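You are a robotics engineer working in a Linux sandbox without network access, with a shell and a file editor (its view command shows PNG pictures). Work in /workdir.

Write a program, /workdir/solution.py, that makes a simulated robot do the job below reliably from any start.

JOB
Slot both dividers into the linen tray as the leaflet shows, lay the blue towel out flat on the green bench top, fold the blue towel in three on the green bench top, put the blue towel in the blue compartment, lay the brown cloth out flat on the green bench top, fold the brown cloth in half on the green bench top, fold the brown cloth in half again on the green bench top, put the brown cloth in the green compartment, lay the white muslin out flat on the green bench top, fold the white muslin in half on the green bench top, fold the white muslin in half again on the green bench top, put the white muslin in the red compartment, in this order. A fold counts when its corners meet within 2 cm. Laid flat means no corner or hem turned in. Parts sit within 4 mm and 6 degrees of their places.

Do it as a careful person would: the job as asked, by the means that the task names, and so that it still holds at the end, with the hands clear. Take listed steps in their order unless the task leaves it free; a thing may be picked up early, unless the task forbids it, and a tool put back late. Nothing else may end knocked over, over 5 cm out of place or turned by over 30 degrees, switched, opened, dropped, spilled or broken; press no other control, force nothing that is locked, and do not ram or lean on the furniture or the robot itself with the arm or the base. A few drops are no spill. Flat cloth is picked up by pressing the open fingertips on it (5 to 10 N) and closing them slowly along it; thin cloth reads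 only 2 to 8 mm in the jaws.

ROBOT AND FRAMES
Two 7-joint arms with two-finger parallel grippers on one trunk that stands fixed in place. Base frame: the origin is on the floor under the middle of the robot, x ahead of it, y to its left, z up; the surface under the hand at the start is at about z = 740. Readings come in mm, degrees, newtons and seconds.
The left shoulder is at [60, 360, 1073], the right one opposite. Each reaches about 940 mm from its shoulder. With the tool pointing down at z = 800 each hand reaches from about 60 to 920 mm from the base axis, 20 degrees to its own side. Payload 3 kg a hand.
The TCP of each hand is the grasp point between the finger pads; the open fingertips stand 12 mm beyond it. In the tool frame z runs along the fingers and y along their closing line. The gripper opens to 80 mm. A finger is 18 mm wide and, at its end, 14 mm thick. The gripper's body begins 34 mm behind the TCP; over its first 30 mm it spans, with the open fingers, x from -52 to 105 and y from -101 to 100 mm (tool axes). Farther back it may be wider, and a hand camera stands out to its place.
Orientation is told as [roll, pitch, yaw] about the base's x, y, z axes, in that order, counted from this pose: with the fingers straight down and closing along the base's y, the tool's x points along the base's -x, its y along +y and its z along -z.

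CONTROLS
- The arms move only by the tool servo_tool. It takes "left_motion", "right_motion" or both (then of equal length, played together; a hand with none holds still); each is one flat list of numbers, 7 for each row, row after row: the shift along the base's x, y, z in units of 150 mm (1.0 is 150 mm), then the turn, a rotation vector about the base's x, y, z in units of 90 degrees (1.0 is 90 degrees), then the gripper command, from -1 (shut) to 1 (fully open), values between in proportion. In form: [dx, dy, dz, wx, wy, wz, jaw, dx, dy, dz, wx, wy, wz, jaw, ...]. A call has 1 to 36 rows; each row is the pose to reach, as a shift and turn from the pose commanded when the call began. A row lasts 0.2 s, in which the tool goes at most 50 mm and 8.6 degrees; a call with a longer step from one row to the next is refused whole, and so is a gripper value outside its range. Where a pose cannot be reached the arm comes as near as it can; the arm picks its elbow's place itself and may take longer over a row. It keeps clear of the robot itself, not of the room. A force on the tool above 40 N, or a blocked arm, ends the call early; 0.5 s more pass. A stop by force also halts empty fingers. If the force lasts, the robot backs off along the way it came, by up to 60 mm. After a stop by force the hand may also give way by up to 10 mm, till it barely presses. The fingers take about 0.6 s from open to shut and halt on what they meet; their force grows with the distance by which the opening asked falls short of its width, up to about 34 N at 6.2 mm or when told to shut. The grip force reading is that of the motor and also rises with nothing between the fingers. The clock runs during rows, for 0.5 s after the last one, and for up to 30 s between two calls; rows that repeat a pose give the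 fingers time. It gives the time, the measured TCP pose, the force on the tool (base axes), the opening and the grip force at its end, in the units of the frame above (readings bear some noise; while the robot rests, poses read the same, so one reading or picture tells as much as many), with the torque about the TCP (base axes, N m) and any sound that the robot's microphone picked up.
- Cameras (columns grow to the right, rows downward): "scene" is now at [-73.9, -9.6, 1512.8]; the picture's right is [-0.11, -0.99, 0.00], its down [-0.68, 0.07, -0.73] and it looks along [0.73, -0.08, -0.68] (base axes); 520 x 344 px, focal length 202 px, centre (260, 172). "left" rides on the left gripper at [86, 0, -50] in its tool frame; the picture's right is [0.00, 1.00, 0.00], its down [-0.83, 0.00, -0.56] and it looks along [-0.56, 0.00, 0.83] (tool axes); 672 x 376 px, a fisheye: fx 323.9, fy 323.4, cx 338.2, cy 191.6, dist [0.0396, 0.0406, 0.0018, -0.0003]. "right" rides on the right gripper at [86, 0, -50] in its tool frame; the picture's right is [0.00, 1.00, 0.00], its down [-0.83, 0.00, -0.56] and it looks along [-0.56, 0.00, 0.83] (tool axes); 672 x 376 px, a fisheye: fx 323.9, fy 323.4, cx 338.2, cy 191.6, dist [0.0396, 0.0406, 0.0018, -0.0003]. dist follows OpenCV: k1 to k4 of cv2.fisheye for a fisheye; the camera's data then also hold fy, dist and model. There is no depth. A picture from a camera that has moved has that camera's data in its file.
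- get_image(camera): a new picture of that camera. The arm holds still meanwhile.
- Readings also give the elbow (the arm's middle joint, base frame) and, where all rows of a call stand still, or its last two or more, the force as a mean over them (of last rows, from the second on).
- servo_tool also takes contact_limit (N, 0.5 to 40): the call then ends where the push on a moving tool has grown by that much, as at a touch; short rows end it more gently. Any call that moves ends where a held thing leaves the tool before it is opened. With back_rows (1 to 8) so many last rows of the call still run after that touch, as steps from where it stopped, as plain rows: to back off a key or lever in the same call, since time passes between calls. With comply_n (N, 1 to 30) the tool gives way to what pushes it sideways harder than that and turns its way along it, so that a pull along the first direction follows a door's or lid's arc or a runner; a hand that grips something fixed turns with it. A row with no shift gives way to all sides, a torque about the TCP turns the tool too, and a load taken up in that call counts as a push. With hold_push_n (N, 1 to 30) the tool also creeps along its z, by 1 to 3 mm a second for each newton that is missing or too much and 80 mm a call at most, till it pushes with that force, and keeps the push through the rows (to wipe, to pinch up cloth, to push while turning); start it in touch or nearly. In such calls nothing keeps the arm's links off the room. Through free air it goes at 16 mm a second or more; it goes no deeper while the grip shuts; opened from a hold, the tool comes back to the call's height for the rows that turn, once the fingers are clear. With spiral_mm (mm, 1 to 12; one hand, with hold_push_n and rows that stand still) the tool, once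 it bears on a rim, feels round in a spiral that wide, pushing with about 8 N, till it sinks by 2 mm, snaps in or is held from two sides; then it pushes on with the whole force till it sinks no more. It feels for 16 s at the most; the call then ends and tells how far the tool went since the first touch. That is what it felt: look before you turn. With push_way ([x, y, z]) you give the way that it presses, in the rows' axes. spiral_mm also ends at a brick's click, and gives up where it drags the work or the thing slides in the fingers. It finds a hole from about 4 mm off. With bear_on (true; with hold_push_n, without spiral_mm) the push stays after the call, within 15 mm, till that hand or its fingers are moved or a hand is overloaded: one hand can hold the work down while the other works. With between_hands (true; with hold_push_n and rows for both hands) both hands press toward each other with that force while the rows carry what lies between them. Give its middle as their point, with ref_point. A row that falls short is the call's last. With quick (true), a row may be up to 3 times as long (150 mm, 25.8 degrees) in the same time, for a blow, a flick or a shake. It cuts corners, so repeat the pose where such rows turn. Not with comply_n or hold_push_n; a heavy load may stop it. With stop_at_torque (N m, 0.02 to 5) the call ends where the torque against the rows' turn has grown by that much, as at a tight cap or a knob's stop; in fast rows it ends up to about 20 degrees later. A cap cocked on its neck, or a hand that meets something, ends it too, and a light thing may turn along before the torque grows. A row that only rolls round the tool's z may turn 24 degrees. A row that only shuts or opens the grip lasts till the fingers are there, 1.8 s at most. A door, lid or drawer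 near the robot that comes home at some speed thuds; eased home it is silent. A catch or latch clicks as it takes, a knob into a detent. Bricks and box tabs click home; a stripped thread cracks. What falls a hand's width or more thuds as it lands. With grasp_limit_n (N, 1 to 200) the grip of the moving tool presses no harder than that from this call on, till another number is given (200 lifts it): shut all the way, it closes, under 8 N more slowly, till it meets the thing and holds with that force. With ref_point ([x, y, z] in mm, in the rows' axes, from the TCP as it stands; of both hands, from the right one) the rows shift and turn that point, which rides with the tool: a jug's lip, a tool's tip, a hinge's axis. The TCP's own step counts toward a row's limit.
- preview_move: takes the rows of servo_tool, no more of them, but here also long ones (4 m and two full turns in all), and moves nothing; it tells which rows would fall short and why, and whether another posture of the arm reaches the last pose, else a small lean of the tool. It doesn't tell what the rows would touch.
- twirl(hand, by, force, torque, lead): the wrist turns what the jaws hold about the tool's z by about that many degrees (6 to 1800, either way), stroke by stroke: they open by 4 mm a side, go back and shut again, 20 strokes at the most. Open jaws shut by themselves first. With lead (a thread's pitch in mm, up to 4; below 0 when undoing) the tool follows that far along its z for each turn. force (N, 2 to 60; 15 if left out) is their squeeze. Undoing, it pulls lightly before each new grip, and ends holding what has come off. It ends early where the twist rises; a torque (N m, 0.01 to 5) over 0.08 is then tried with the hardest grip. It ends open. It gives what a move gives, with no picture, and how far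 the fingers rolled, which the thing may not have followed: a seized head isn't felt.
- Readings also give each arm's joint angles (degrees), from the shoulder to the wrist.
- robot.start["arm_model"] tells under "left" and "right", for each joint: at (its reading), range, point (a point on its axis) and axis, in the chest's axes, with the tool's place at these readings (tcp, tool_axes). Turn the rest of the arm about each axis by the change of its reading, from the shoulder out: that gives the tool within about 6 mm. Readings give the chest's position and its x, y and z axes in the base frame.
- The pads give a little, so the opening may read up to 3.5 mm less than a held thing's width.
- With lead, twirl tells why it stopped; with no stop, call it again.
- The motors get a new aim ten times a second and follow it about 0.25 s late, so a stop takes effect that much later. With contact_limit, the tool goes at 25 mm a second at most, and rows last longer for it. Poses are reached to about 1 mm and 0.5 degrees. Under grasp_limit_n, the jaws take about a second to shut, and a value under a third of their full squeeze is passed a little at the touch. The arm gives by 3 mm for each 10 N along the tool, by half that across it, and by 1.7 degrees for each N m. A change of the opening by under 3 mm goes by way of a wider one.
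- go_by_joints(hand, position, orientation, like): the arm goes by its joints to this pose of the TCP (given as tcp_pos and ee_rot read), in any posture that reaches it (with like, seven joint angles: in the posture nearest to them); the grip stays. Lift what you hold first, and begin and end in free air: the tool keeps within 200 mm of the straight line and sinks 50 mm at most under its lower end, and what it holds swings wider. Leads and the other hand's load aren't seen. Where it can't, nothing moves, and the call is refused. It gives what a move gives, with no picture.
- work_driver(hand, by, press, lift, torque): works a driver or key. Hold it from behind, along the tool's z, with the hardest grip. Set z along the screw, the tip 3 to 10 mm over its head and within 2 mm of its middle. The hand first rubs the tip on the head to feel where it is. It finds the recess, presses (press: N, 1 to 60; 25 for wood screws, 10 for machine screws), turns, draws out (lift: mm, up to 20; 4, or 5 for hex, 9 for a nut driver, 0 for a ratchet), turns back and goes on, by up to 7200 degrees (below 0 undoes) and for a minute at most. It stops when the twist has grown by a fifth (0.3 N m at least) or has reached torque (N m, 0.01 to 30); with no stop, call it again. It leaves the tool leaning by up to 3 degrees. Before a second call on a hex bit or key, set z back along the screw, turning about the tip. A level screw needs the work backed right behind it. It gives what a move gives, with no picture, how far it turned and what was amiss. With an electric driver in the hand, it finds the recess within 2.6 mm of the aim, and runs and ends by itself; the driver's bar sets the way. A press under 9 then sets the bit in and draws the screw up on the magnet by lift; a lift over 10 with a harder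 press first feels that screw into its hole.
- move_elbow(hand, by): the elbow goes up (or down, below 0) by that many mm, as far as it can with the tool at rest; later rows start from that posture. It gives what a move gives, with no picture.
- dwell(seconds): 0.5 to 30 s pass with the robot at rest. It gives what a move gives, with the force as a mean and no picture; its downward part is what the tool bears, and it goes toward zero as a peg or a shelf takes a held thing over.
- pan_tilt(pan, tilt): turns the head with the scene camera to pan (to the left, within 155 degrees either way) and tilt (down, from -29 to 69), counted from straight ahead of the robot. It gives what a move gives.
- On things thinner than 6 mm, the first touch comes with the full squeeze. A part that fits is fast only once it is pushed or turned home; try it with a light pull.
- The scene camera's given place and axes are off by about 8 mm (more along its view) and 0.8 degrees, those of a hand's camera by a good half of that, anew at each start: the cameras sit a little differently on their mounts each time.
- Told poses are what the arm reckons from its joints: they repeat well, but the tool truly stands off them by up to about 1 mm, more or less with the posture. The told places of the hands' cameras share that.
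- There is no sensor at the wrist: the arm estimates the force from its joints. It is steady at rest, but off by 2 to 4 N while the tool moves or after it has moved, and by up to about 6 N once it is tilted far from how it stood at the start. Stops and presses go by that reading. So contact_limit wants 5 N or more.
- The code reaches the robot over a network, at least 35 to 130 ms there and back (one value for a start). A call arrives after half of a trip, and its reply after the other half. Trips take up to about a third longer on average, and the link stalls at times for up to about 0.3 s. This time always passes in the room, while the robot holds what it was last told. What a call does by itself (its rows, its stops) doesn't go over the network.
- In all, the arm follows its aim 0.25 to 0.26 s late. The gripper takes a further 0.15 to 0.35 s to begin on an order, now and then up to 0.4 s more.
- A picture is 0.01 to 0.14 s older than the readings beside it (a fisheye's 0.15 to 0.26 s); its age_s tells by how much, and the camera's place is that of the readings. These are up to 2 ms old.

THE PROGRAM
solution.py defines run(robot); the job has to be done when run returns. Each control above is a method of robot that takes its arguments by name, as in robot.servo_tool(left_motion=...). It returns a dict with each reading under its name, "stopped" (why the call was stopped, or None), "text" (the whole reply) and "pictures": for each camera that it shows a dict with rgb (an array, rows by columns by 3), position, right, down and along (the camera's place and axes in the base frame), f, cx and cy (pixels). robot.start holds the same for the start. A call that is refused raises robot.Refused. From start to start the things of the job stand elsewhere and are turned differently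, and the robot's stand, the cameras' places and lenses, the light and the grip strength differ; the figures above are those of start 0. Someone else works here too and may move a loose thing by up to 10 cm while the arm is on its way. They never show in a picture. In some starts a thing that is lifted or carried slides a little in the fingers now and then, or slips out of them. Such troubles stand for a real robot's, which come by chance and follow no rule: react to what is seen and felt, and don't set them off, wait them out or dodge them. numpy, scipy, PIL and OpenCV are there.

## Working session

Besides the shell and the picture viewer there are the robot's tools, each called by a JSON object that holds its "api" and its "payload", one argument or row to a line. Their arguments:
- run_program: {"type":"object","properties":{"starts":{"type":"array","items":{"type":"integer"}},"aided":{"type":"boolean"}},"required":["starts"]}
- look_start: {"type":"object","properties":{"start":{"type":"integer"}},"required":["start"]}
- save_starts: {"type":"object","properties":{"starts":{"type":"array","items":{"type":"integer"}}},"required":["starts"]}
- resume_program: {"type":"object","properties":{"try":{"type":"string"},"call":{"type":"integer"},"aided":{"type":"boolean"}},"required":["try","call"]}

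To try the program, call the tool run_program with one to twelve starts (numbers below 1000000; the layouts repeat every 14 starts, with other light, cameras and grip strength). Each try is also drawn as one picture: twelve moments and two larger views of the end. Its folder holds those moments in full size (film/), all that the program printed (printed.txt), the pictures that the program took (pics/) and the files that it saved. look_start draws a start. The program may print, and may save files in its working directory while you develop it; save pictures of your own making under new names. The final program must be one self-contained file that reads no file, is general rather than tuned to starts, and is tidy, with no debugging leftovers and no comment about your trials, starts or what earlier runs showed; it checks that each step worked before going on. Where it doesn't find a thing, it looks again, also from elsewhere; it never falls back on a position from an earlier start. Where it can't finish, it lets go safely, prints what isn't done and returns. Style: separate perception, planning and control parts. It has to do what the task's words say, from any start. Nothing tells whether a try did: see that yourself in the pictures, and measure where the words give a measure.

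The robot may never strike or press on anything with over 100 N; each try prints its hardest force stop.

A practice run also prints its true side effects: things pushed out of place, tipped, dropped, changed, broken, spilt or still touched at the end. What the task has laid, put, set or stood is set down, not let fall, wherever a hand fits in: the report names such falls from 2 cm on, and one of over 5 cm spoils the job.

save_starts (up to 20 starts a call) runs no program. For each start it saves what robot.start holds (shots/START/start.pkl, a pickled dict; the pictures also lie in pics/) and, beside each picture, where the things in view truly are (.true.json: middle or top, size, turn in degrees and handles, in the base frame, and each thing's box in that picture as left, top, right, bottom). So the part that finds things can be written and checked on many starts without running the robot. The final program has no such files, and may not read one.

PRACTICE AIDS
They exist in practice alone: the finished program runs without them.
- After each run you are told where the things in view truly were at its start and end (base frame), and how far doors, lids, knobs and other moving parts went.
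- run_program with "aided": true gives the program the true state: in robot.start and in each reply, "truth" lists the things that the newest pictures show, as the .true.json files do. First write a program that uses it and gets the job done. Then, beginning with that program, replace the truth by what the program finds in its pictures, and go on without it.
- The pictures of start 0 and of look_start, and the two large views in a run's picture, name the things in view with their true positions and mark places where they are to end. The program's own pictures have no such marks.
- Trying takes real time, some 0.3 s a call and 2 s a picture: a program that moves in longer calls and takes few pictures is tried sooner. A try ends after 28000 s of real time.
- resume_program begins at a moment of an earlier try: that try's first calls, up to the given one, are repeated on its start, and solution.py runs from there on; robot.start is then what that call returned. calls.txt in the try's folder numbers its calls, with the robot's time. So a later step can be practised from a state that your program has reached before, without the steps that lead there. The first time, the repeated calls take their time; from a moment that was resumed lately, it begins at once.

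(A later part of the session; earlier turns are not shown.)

```bash
cd /workdir; cat dev/p5b_cloth.py; cat dev/e_dev.py dev/e_m.py dev/harness.py dev/build.sh dev/sm.sh
```

```text
class ClothOnBench:
    """A cloth on the bench top: how it was last seen, and the ways to move it about as it lies."""

    def __init__(self, place, cloth):
        self.place, self.cloth = place, cloth
        self.arms, self.hands = place.arms, Handling(place.arms)
        self.middle_y = float(np.clip(place.tray.origin[1] + TRAY_HALF + 310, -70, 0))
        self.edge_x = edge_x(place.bench, self.middle_y)
        self.sight_x = self.edge_x + BENCH_RIM + sight_limit(cloth.colour) + 4
        self.outline = None

    @property
    def share(self):
        """How much of the cloth lies open."""
        return self.outline.area / np.prod(self.cloth.size)

    @property
    def at_edge(self):
        """Whether some of the cloth may hang over the bench's edge."""
        return np.sum(self.outline.rim[:, 0] < self.sight_x) > 20

    def look(self):
        """Find the cloth's outline, from right above it if it lies off to one side."""
        place = self.place
        for aside in (0, 200, -150):
            y = self.middle_y + aside
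            for _ in range(2):
                views = place.eyes.views_from(overview_poses(y))
                self.outline = find_cloth(list(views.values()), self.cloth.colour, place.tray, place.bench)
                if self.outline is None or abs(self.outline.middle[1] - y) < 200:
                    break
                y = float(np.clip(self.outline.middle[1], -200, 250))
            if self.outline:
                q = Panel.fit(self.outline); log("LOOK", self.cloth.colour, "area %.2f" % self.share, q.middle, "yaw %.1f" % q.yaw, q.sides, "gaps", q.gaps, "wavy %.0f" % q.waviness, truth(self.cloth.name))  # DEV
                return self.outline
        raise GiveUp("it is not to be seen on the bench")

    def shove(self, pivot, shift, turn=0.0):
        """Slide the cloth and turn it about a point, and look at it again. Gives the turn made."""
        outline, shift, step = self.outline, np.array(shift), np.clip(turn, -95.0, 95.0)
        plans = [(twist_paths, shift, step)] if abs(turn) >= 20 and self.share > 0.55 else []
        plans += [(shove_paths, shift, 0.0)] if plans and np.linalg.norm(shift) > 40 else []
        plans += [(shove_paths, shift, turn * (1.04 if abs(turn) > 20 else 1.0)), (shove_paths, shift, 0.0),
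                  (shove_paths, np.array([-50.0, 0.0]), 0.0)]
        for plan, shift, turn in plans:
            paths = plan(outline, pivot, shift, turn)
            if paths:
                log("shove", shift, round(turn), {h: p[0].xy for h, p in paths.items()})  # DEV
                self.hands.shove(paths, 6.0 if self.share > 0.8 else 11.0)
                self.look()
                return turn
        raise Setback("it lies out of reach")

    def set_aside(self, x):
        """If the cloth lies in the work place, carry it to the bench's left end."""
        arms, outline = self.arms, self.look()
        if outline.rim[:, 1].min() > self.middle_y + 190:
            return
        spots = (outline.foothold(np.zeros(2)), outline.foothold(np.array([-0.7, 0.7])))
        pinch = best_pinch([o for xy in spots for o in pinch_options("left", xy, 0.0, 60.0, play=90)], 0.0)
        if pinch is None:
            raise GiveUp("it lies out of reach")
        self.hands.pinch({"left": pinch}, outline.middle, 14.0)
        goal = np.array([x, self.place.bench.origin[1] - 120])
        marks = ((pinch.xy, 260), (goal - [40, 0], 260), (goal, 45))
        arms.go({"left": [arms.pose["left"].shifted(up=60)]
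                 + [reaching("left", Pose(at_height(xy, BENCH_Z + up), opening=0.0)) for xy, up in marks]})
        self.hands.release(["left"], 60.0)
        if self.look().rim[:, 1].min() < self.middle_y + 150:
            raise Setback("it still lies in the work place")


class Spreading:
    """Lays a cloth out flat.

    The hands take the two tips that are most likely the ends of a hem, hang the cloth up by them
    and lay it down again. A hem that is still turned in is then ironed over the bench's edge.
    That is repeated till the cloth's outline is the whole rectangle.
    """
    MOST_MOVES = 45

    def __init__(self, item):
        self.item, self.cloth, self.arms, self.hands = item, item.cloth, item.arms, item.hands
        self.tried, self.shares, self.ironed = [], [], []
        self.shoves = self.draws = self.strokes = self.lays = 0

    @property
    def ease(self):
        """The mm by which the tests are eased as creases add up."""
        return min(self.lays, 8) / 2

    def run(self):
        """Gives the flat cloth's panel."""
        self.item.look()
        for _ in range(self.MOST_MOVES):
            panel = Panel.fit(self.item.outline)
            if self.is_whole(panel) and panel.gaps.max() < 13.5 + self.ease:
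                log("FLAT", self.lays, truth(self.cloth.name))  # DEV
                return panel
            try:
                self.improve(panel)
            except Setback as setback:
                log("SETBACK", setback)  # DEV
                self.arms.let_go()
                self.item.look()
        raise GiveUp("it does not come flat")

    def is_whole(self, panel):
        return (self.item.share > 0.945 - self.ease / 250 and panel.lacks(self.cloth.size).max() < 14 + self.ease
                and panel.waviness < 14 + self.ease)

    def improve(self, panel):
        item, doubtful = self.item, self.doubtful_hem(panel)
        if item.at_edge and self.draws < 2:
            return self.draw_in(panel)
        if self.is_whole(panel) and self.strokes < 1:
            self.strokes += 1
            stroke = smoothing_path(panel.corners[np.argmax(panel.gaps)], panel.middle)
            if stroke:
                log("ACT stroke", panel.corners[np.argmax(panel.gaps)])  # DEV
                self.hands.smooth(*stroke)
                return item.look()
        if doubtful:
            return self.iron(doubtful)
        move = self.choose_move()
        if isinstance(move, Shove):
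            return self.offer(move)
        taken = [move.tip] if isinstance(move, Drag) else move.tips.values()
        self.tried.append([tip.xy for tip in taken])
        self.shares = [] if isinstance(move, Drag) else self.shares + [item.share]
        self.ironed, self.shoves, self.draws, self.strokes = [], 0, 0, 0
        self.drag(move) if isinstance(move, Drag) else self.spread(move)
        return item.look()

    def is_ironed(self, panel):
        """Whether the panel's front hem has been over the bench's edge since the last pinch."""
        return any(abs(wrap(panel.yaw - yaw)) < 45 for yaw in self.ironed)

    def doubtful_hem(self, panel):
        """For a nearly open cloth, the panel whose front is the next hem to iron; else None."""
        if self.item.share < 0.76 or panel.waviness > 24:
            return None
        hems = [hem for hem in map(panel.rolled, range(4))
                if hem.front_doubt(self.cloth.size) > 14 + self.ease and not self.is_ironed(hem)]
        return max(hems, key=lambda hem: hem.front_doubt(self.cloth.size) - abs(hem.yaw) / 12, default=None)

    def shove(self, shift, turn):
        """Shove the cloth, and carry along what is known of its tips and hems. Gives the turn made."""
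        item, before = self.item, self.item.outline.middle
        turn = item.shove(before, shift, turn)
        self.tried = [Frame(item.outline.middle, turn).world(np.array(places) - before) for places in self.tried]
        self.ironed = [yaw + turn for yaw in self.ironed]
        return turn

    def offer(self, move):
        """Make the shove that brings a pair of tips before the hands."""
        nearest = self.item.outline.rim[:, 0].min() + move.shift[0]
        self.shoves += 1
        self.draws = 2 if self.shove(move.shift, move.turn) == 0 and nearest < self.item.sight_x else 1

    def inward_shift(self):
        """The shift after which the whole cloth, opened to its depth, would lie on the bench."""
        item = self.item
        near, far = item.outline.rim[:, 0].min(), item.outline.rim[:, 0].max()
        depth = min(side for side in self.cloth.size if side > min(far - near - 12, self.cloth.size[0] - 1))
        return np.array([min(item.edge_x + 45 + depth, BACK_LIMIT) - far, 0.0])

    def draw_in(self, panel):
        """Bring the cloth's front back from the bench's edge; an open cloth is ironed on the way."""
        self.draws += 1
        if self.item.share > 0.7 and abs(panel.yaw) < 20 and not self.is_ironed(panel):
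            return self.iron(panel)
        room = BACK_LIMIT - self.item.outline.rim[:, 0].max()
        if room > 8:
            self.shove(np.array([min(max(self.inward_shift()[0], 40.0), room), 0.0]), 0.0)

    def iron(self, hem):
        """Turn the cloth till this panel's front faces the robot, and slide that over the bench's edge."""
        item, doubt, yaw = self.item, hem.front_doubt(self.cloth.size), hem.yaw
        log("ACT iron", round(yaw), "doubt", round(doubt))  # DEV
        self.ironed.append(yaw)
        for _ in range(4):
            if abs(yaw) > 20:
                turn = self.shove(np.array([705.0, item.middle_y]) - item.outline.middle, -yaw)
                yaw = Panel.fit(item.outline).facing(yaw + turn).yaw
        outline = item.outline
        near, depth = outline.rim[:, 0].min(), np.ptp(outline.rim[:, 0])
        overhang = min(max(doubt + 55, 80.0), 0.42 * depth) if not item.at_edge else 65.0
        aside = np.array([0.0, item.middle_y - outline.middle[1]])
        paths = ironing_paths(outline, aside + [item.edge_x - overhang - near, 0.0], aside + self.inward_shift(), -yaw)
        if paths:
            self.hands.shove(paths, 6.0)
            self.tried = [np.array(places) + aside + self.inward_shift() for places in self.tried]
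            item.look()
        else: log("no ironing path")  # DEV

    def choose_move(self):
        """The best move that the arms can make; a drag fetches a far cloth and loosens a stuck one."""
        item, outline = self.item, self.item.outline
        tips = [tip for tip in outline.tips() if tip.angle < 145 and tip.xy[0] > item.sight_x + 1]
        moves = spreading_moves(outline, tips, self.cloth, self.tried, item.middle_y)
        stuck = len(self.shares) >= 3 and max(self.shares[-2:]) < 0.6
        if item.share < 0.6 and (stuck or dist(outline.middle, (700, item.middle_y)) > 230):
            moves.sort(key=lambda move: not isinstance(move[1], Drag))
        log("tips", [(t.xy.astype(int).tolist(), round(t.angle), round(100 * t.chance), label(self.cloth, t)) for t in tips])  # DEV
        for worth, move in moves:
            if isinstance(move, HemGrip):
                over = {hand: pose.shifted(up=120) for hand, pose in move.pinches.items()}
                steps, _ = levelling_path(move.pinches, item.middle_y)
                if not self.arms.can_follow(together([over, move.pinches] + steps[1::2])):
                    continue
            if self.shoves < 2 or not isinstance(move, Shove):
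                log("ACT", round(worth, 2), ("turn", round(move.turn), move.shift) if isinstance(move, Shove) else ("drag", label(self.cloth, move.tip)) if isinstance(move, Drag) else ("pair", [label(self.cloth, t) for t in move.tips.values()], move.side))  # DEV
                return move
        return Shove(np.array([715.0, item.middle_y]) - outline.middle, 60.0)

    def spread(self, grip):
        """Pinch two tips and pull them taut; if that may be a hem, hang the cloth up by it."""
        arms, item, length = self.arms, self.item, self.cloth.size[0]
        self.hands.pinch(grip.pinches, item.outline.middle)
        steps, span = levelling_path(dict(arms.pose), item.middle_y)
        arms.go(together(steps), settle=1)
        diagonal = np.hypot(*self.cloth.size)
        span = span.but(gap=self.hands.stretch(span, diagonal - 40))
        log("taut", round(span.gap), [arms.width(h) for h in HANDS], truth(self.cloth.name))  # DEV
        if span.gap > (length + diagonal) / 2 - 55:
            arms.go(together([span.at(*span.middle[:2], 24).poses()]), GENTLE)
        else:
            self.hang_and_lay(span, grip.side)
        self.tried = [[arms.pose[hand].xy + [0.0, 15 * SIDE[hand]] for hand in HANDS]]
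        self.hands.release(HANDS, 40.0)

    def hang_and_lay(self, span, side):
        """Lay the cloth with the same face up: drawn away over the bench's edge, or toward the robot.

        The less of it was open, the farther from the edge the hands let go of it.
        """
        arms, item, (length, width) = self.arms, self.item, self.cloth.size
        hem = min((length, width), key=lambda side: abs(span.gap + 42 - side))
        by_hem = abs(span.gap + 42 - hem) < 24
        drop = (length + width - hem if by_hem else width) - 45
        if side > 0:
            end = min(item.edge_x + drop + (70 if by_hem else 100), 885.0)
            run_up, self.ironed = end - drop - (item.edge_x - 25), [0.0]
        else:
            end = max(min(item.edge_x + 30 + min(300 * (1 - item.share), 100), 900 - drop), item.edge_x + 7)
            run_up = np.clip(910 - end - drop, 20.0, 60.0)
        log("lay", by_hem, side, round(end))  # DEV
        ends = level_span((end, item.middle_y), 30, span.gap).upright()
        start, *lay = laying_path(ends, np.array([side, 0.0]), drop, run_up, 25.0)
        high = span.at(680, item.middle_y, max(drop + 65, length - 30))
        arms.go(together([span.toward(high, 0.5).poses(), high.poses(), start]), settle=3)
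        arms.go(together(lay), STEADY)
        self.lays += 1

    def drag(self, move):
        """Hang the cloth up by one tip, and draw it out across the work place."""
        arms, item, hand = self.arms, self.item, move.hand
        self.hands.pinch({hand: move.pinch}, item.outline.middle)
        drop, way = np.hypot(*self.cloth.size) - 55, np.array([0.0, SIDE[hand]])
        end = np.array([700.0, item.middle_y - 20]) + way * (drop / 2 - 10)
        yaw = jaw_yaw(hand, end, 0.0, arms.pose[hand].yaw)
        lay = together(laying_path({hand: Pose(at_height(end, BENCH_Z + 30), yaw, opening=0.0)}, way, drop, -10.0))
        raised = reaching(hand, arms.pose[hand].but(lean=(0.0, 0.0)).at_z(BENCH_Z + 0.7 * drop))
        arms.go({hand: [arms.pose[hand].shifted(up=45), raised, lay[hand][0]]}, settle=2)
        arms.go({hand: lay[hand][1:]}, STEADY)
        self.tried = []
        self.hands.release([hand], 40.0, 15 * way)


class Folding:
    """Folds a flat cloth and puts it in its compartment.

    A pinch would crease it. So its front is brought to the bench's edge and taken there.
    `panel` is the cloth with the hem that is to be taken next as its front.
    """
    PULL = 60.0

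    def __init__(self, item, panel):
        self.item, self.cloth, self.arms, self.hands = item, item.cloth, item.arms, item.hands
        self.place, self.layers = item.place, 1
        self.panel = panel.lengthwise(0.0) if np.ptp(self.cloth.size) > 0 else panel
        self.size = np.array(self.cloth.size)

    def run(self):
        for share in self.cloth.folds:
            persist(lambda: self.lay_over(share), 3, self.recover)
            self.check_fold(share)
        persist(self.stow, 3, self.recover)

    def recover(self):
        """Let go after a setback; the step can be tried again if the cloth still lies as it did."""
        self.arms.let_go()
        self.item.look()
        self.see_panel()
        if np.abs(self.panel.size - self.size).max() > 20 or self.panel.gaps[2:].max() > 20:
            raise Setback("it has come out of shape")

    def see_panel(self, turned=0.0):
        """Take the panel from the newest outline. A hidden front is where the depth puts it."""
        seen = Panel.fit(self.item.outline).facing(self.panel.yaw + turned)
        hidden = seen.corners[:, 0].min() < self.item.sight_x and seen.size[0] > self.size[0] - 70
        self.panel = seen.completed(self.size[0] - 3) if hidden else seen

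    def bring_to_edge(self):
        """Slide and turn the cloth till its front lies along the bench's edge."""
        item = self.item
        for _ in range(7):
            panel = self.panel
            turn, off = wrap(self.place.bench.yaw - panel.yaw), panel.corners[:2, 0] - item.edge_x
            shift = np.array([item.edge_x + 3 + panel.size[0] / 2, max(item.middle_y, -35.0)]) - panel.middle
            log("edge", off, "turn %.1f" % turn, shift)  # DEV
            if off.min() > -10 and off.max() < 18 and abs(turn) < 4 and abs(shift[1]) < 45:
                return
            if abs(turn) > 20 and item.share > 0.55:
                shift[0] = max(shift[0], 690 - panel.middle[0])
            elif abs(turn) > 20:
                shift[0] += 0.5 * (np.linalg.norm(panel.size) - panel.size[0])
            self.see_panel(item.shove(panel.middle, shift, turn))
        raise Setback("its hem does not come to the bench's edge")

    def clamp(self, hands, inset, toe=0.0):
        """Take the front between the fingers, `inset` from its ends."""
        self.bring_to_edge()
        left, right = self.panel.corners[:2]
        along = inset * unit(right - left)
        spots = {"left": left + along, "right": right - along}
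        if not self.hands.clamp({hand: clamp_path(hand, self.place.bench, spots[hand], BENCH_Z + 2 * self.layers, toe)
                                 for hand in hands}):
            raise Setback("the fingers missed its hem")
        scene(self.place, self.cloth.name, "clamped")  # DEV

    def lay_over(self, share):
        """Carry the front over that share of the cloth's depth."""
        arms, (depth, width) = self.arms, self.size
        inset, toe = (17.0, 0.0) if width > 200 else (14.0, 14.0)
        self.clamp(HANDS, inset, toe)
        hem = {hand: arms.pose[hand].xy - [self.PULL, 0.0] for hand in HANDS}
        arms.go({hand: [hem_pose(hand, at_height(xy, BENCH_Z + 8), CLAMP_PITCH + 10, toe)]
                 for hand, xy in hem.items()}, SLOW)
        arms.go({hand: raising_path(hand, xy, share, depth, toe) for hand, xy in hem.items()}, GENTLE, 2)
        front = (hem["left"] + hem["right"]) / 2 + [FINGERTIP - BITE, 0.0]
        expected = front + [[depth, width / 2], [depth, -width / 2]]
        back = find_back_corners([self.place.eyes.view(hand) for hand in HANDS], self.cloth.colour, expected)
        log("back", expected.mean(axis=0), None if back is None else back.round(1).tolist(), truth(self.cloth.name))  # DEV
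        back = expected if back is None else back
        goal = front + share * (back.mean(axis=0) - front)
        half = dist(hem["left"], hem["right"]) / 2 * unit(back[0] - back[1])
        arms.go({hand: lowering_path(hand, goal + SIDE[hand] * half, toe) for hand in HANDS}, (20.0, 8.0))
        peek(arms, HANDS, "over")  # DEV
        self.hands.release(HANDS, 44.0)

    def check_fold(self, share):
        """See that the fold is neat. After a fold in half, the right side becomes the front."""
        panel = Panel.fit(self.item.look()).facing(self.panel.yaw)
        errors = panel.sides - [self.size[1], self.size[0] * (1 - share / 2)] * 2
        log("FOLDED", share, "off", errors, panel.gaps, foldgap(self.cloth))  # DEV
        if np.abs(errors).max() > 30 or panel.gaps.max() > 30:
            raise Setback("the fold is not neat")
        self.panel = panel.rolled(-1) if share == 1 else panel
        self.size, self.layers = self.panel.size, self.layers + 1 if self.cloth.folds[0] < 1 else 2 * self.layers

    def stow(self):
        """Hang the folded cloth up by its open side, and lay it in its compartment.

        A single layer at the bottom would be dragged under, so such a cloth is turned over.
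        """
        place, arms, (length, width) = self.place, self.arms, self.size
        turn_over = self.layers % 2 == 1
        inset = width / 2 if turn_over else STOW_INSET
        place.look_at_compartment(self.cloth)
        self.clamp(["right"], inset)
        lift, carry, lay = stowing_paths(arms.pose["right"].xy, length, width / 2 - inset, place.tray, self.cloth, turn_over)
        arms.go({"right": lift}, GENTLE)
        arms.go({"right": carry}, STEADY, settle=3)
        scene(self.place, self.cloth.name, "hanging")  # DEV
        arms.go({"right": lay}, GENTLE)
        peek(arms, ["right"], "laid")  # DEV
        self.hands.release(["right"], 22.0, (-3.0, 0.0))
        place.look_at_compartment(self.cloth)
        log("STOWED", truth(self.cloth.name), place.tray.world(self.cloth.place), foldgap(self.cloth))  # DEV


def put_away(place, cloth):
    """Lay one cloth out flat, fold it and put it in its compartment."""
    for other, x in zip(CLOTHS[1:], (885.0, 640.0)):
        if CLOTHS.index(other) > CLOTHS.index(cloth):
            persist(lambda: ClothOnBench(place, other).set_aside(x), 3, place.arms.let_go)
    item = ClothOnBench(place, cloth)
    persist(lambda: Folding(item, Spreading(item).run()).run(), 4, place.arms.let_go)


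def run(robot):
    place = Workplace(robot)
    steps = [("find the tray and the bench", lambda: persist(place.survey, 3, place.arms.let_go))]
    steps += [(f"slot in the {divider.name}", DividerWork(place, divider).run) for divider in DIVIDERS]
    steps += [(f"lay out, fold and put away the {cloth.name}", partial(put_away, place, cloth)) for cloth in CLOTHS]
    for done, (name, step) in enumerate(steps):
        try:
            step()
        except (Setback, GiveUp) as trouble:
            print(f"Could not {name}: {trouble}.")
            print("Not done:", "; ".join(name for name, _ in steps[done:]))
            break
    else:
        print("The dividers are in their slots, and the three cloths lie folded in their compartments.")
    place.arms.withdraw()
LAYOUT=[(500.5,125.8),(649.6,164.5),(479.3,75.6),(406.3,58.1),(554.2,154.3),(605.7,121.4),(549.4,37.2),(477.4,80.9),(623.3,107.9),(582.6,138.3),(481.6,61.6),(532.2,137.7),(480.0,70.7),(406.4,56.1)]
def layout(robot): return int(np.argmin([dist(robot.start['left_tcp_pos'][:2],q) for q in LAYOUT]))
X,Y=np.eye(2)
def scene(p,name,tag=''):
    p.eyes.robot.get_image(camera='scene'); log(tag,truth(name))
def feasible(p,paths):
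    a=p.arms; rows=a._rows(paths,(400,60),0)
    r=a.robot.preview_move(**{h+'_motion':a._motion(h,rows[:,i]) for i,h in enumerate(paths)})
    ok='fall short' not in r['text']
    if not ok: log('preview',r['text'][:240].replace('\n',' '))
    return ok
def label(cloth,tip):
    K=truth(cloth.name,'own_corners'); d=np.linalg.norm(K[:,:2]-tip.xy,axis=1); i=int(np.argmin(d))
    return i if d[i]<14 and K[i][2]<765 else None
def cams(p,name,tag,hands=HANDS):
    for h in hands: p.eyes.view(h)
    scene(p,name,tag)
PEEK=False
def peek(arms,hands,tag):
    log(tag,{h:(arms.width(h),arms.squeeze(h),arms.pose[h].position,np.array(arms.readings[h+'_ft_force'])) for h in hands})
    if PEEK: arms.robot.get_image(camera=list(hands)[-1])
def foldgap(cloth):
    K=truth(cloth.name,'own_corners')
    return None if K is None else [round(dist(K[i],K[j])) for i,j in ((0,1),(2,3),(1,2),(3,0),(0,2),(1,3))]
class TimeUp(BaseException): pass
CAP=900
_main=main
def main(robot):
    global STOW_INSET
    n=layout(robot); log('LAYOUT',n); STOW_INSET=(68.,52.,38.)[n%3]
    look=ClothOnBench.look
    def capped(self):
        if _S['t']>CAP: raise TimeUp()
        return look(self)
    ClothOnBench.look=capped
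    try: _main(robot)
    except TimeUp: log('TIMEUP')
import builtins, time as _time, traceback
_log = open('log.txt', 'w'); _T = {}; _S = dict(n=0, t=0.0, w=_time.time())
np.set_printoptions(precision=1, suppress=True, linewidth=220)
def log(*a):
    builtins.print(f"[{_S['n']:3d} {_S['t']:5.0f}s w{_time.time()-_S['w']:5.0f}]", *a, file=_log); _log.flush()
def truth(name, key=None):
    t = _T.get(name)
    if t is None: return None
    if key: return np.array(t[key])
    if 'own_corners' in t: return (np.array(t['own_corners']).astype(int).tolist(), t.get('lies_open'), t.get('top_z'))
    return {k: t[k] for k in ('centre', 'yaw', 'tilt') if k in t}
class Spy:
    def __init__(s, r): s._r = r; s.start = r.start; s.Refused = r.Refused; s._t(r.start)
    def _t(s, r):
        tr = r.get('truth')
        if tr is not None:
            for t in (tr['things'] if isinstance(tr, dict) else tr): _T[t['name']] = t
    def __getattr__(s, name):
        f = getattr(s._r, name)
        def g(**k):
            try: r = f(**k)
            except s.Refused as e:
                log('REFUSED', name, e); raise
            _S['n'] += 1; s._t(r)
            if name == 'get_image':
                if _T: builtins.print(_S['n'], k['camera'], __import__('json').dumps({n: t for n, t in _T.items() if 'own_corners' in t or 'divider' in n}), file=_tl); _tl.flush()
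            elif 't' in r:
                _S['t'] = r['t']
                hs = [h for h in HANDS if h + '_motion' in k]
                builtins.print(f"   . {_S['n']:3d} {r['t']:6.1f}", name if name != 'servo_tool' else len(k[hs[0] + '_motion']) // 7, {a: b for a, b in k.items() if 'motion' not in a} or '',
                    *[f"{h[0]}{np.array(r[h+'_tcp_pos'])}{np.array(r[h+'_ee_rot']).round()} F{np.array(r[h+'_ft_force']).round()} w{r[h+'_grip_width']} g{r[h+'_finger_force']:.0f}" for h in hs], ('STOP ' + r['stopped'][:110]) if r['stopped'] else '', file=_log); _log.flush()
            return r
        return g
_tl = open('truth.txt', 'w')
def run(robot):
    try: main(Spy(robot))
    except Exception:
        log(traceback.format_exc()); builtins.print(traceback.format_exc()[-600:])
    log('END')
#!/bin/bash
# build.sh EXPERIMENT.py  -> development build;  build.sh final -> clean file
cd /workdir/dev
if [ "$1" = final ]; then cat p[0-9]*.py | grep -v '# DEV$' > ../solution.py
else (cat p[0-9]*.py | sed 's/^def run(robot)/def main(robot)/'; cat harness.py; cat "$@" </dev/null) > ../solution.py; fi
python3 -m py_compile ../solution.py && wc -l ../solution.py
#!/bin/bash
# sm.sh RUN starts... : short summary of logs
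r=$1; shift
for s in "$@"; do echo "=== $s"; grep -v '^   \.' /workdir/runs/${r}_start$s/log.txt | grep -E "${PAT:-ACT|FLAT|FOLDED|STOWED|SETBACK|GIVEUP|BUG|taut|lay |LOOK|back|REFUSED|Error}" | sed -E 's/\[ *([0-9]+) +([0-9]+)s w *[0-9]+\]/\1 \2s/; s/\(\[\[.*\]\], ([0-9.]+), ([0-9.]+)\)/T\1/; s/\.[0-9]([] ,])/\1/g; s/ +/ /g; s/\[ /[/g; s/LOOK [a-z]+ area//; s/array//g' | cut -c1-${W:-130}; done
```

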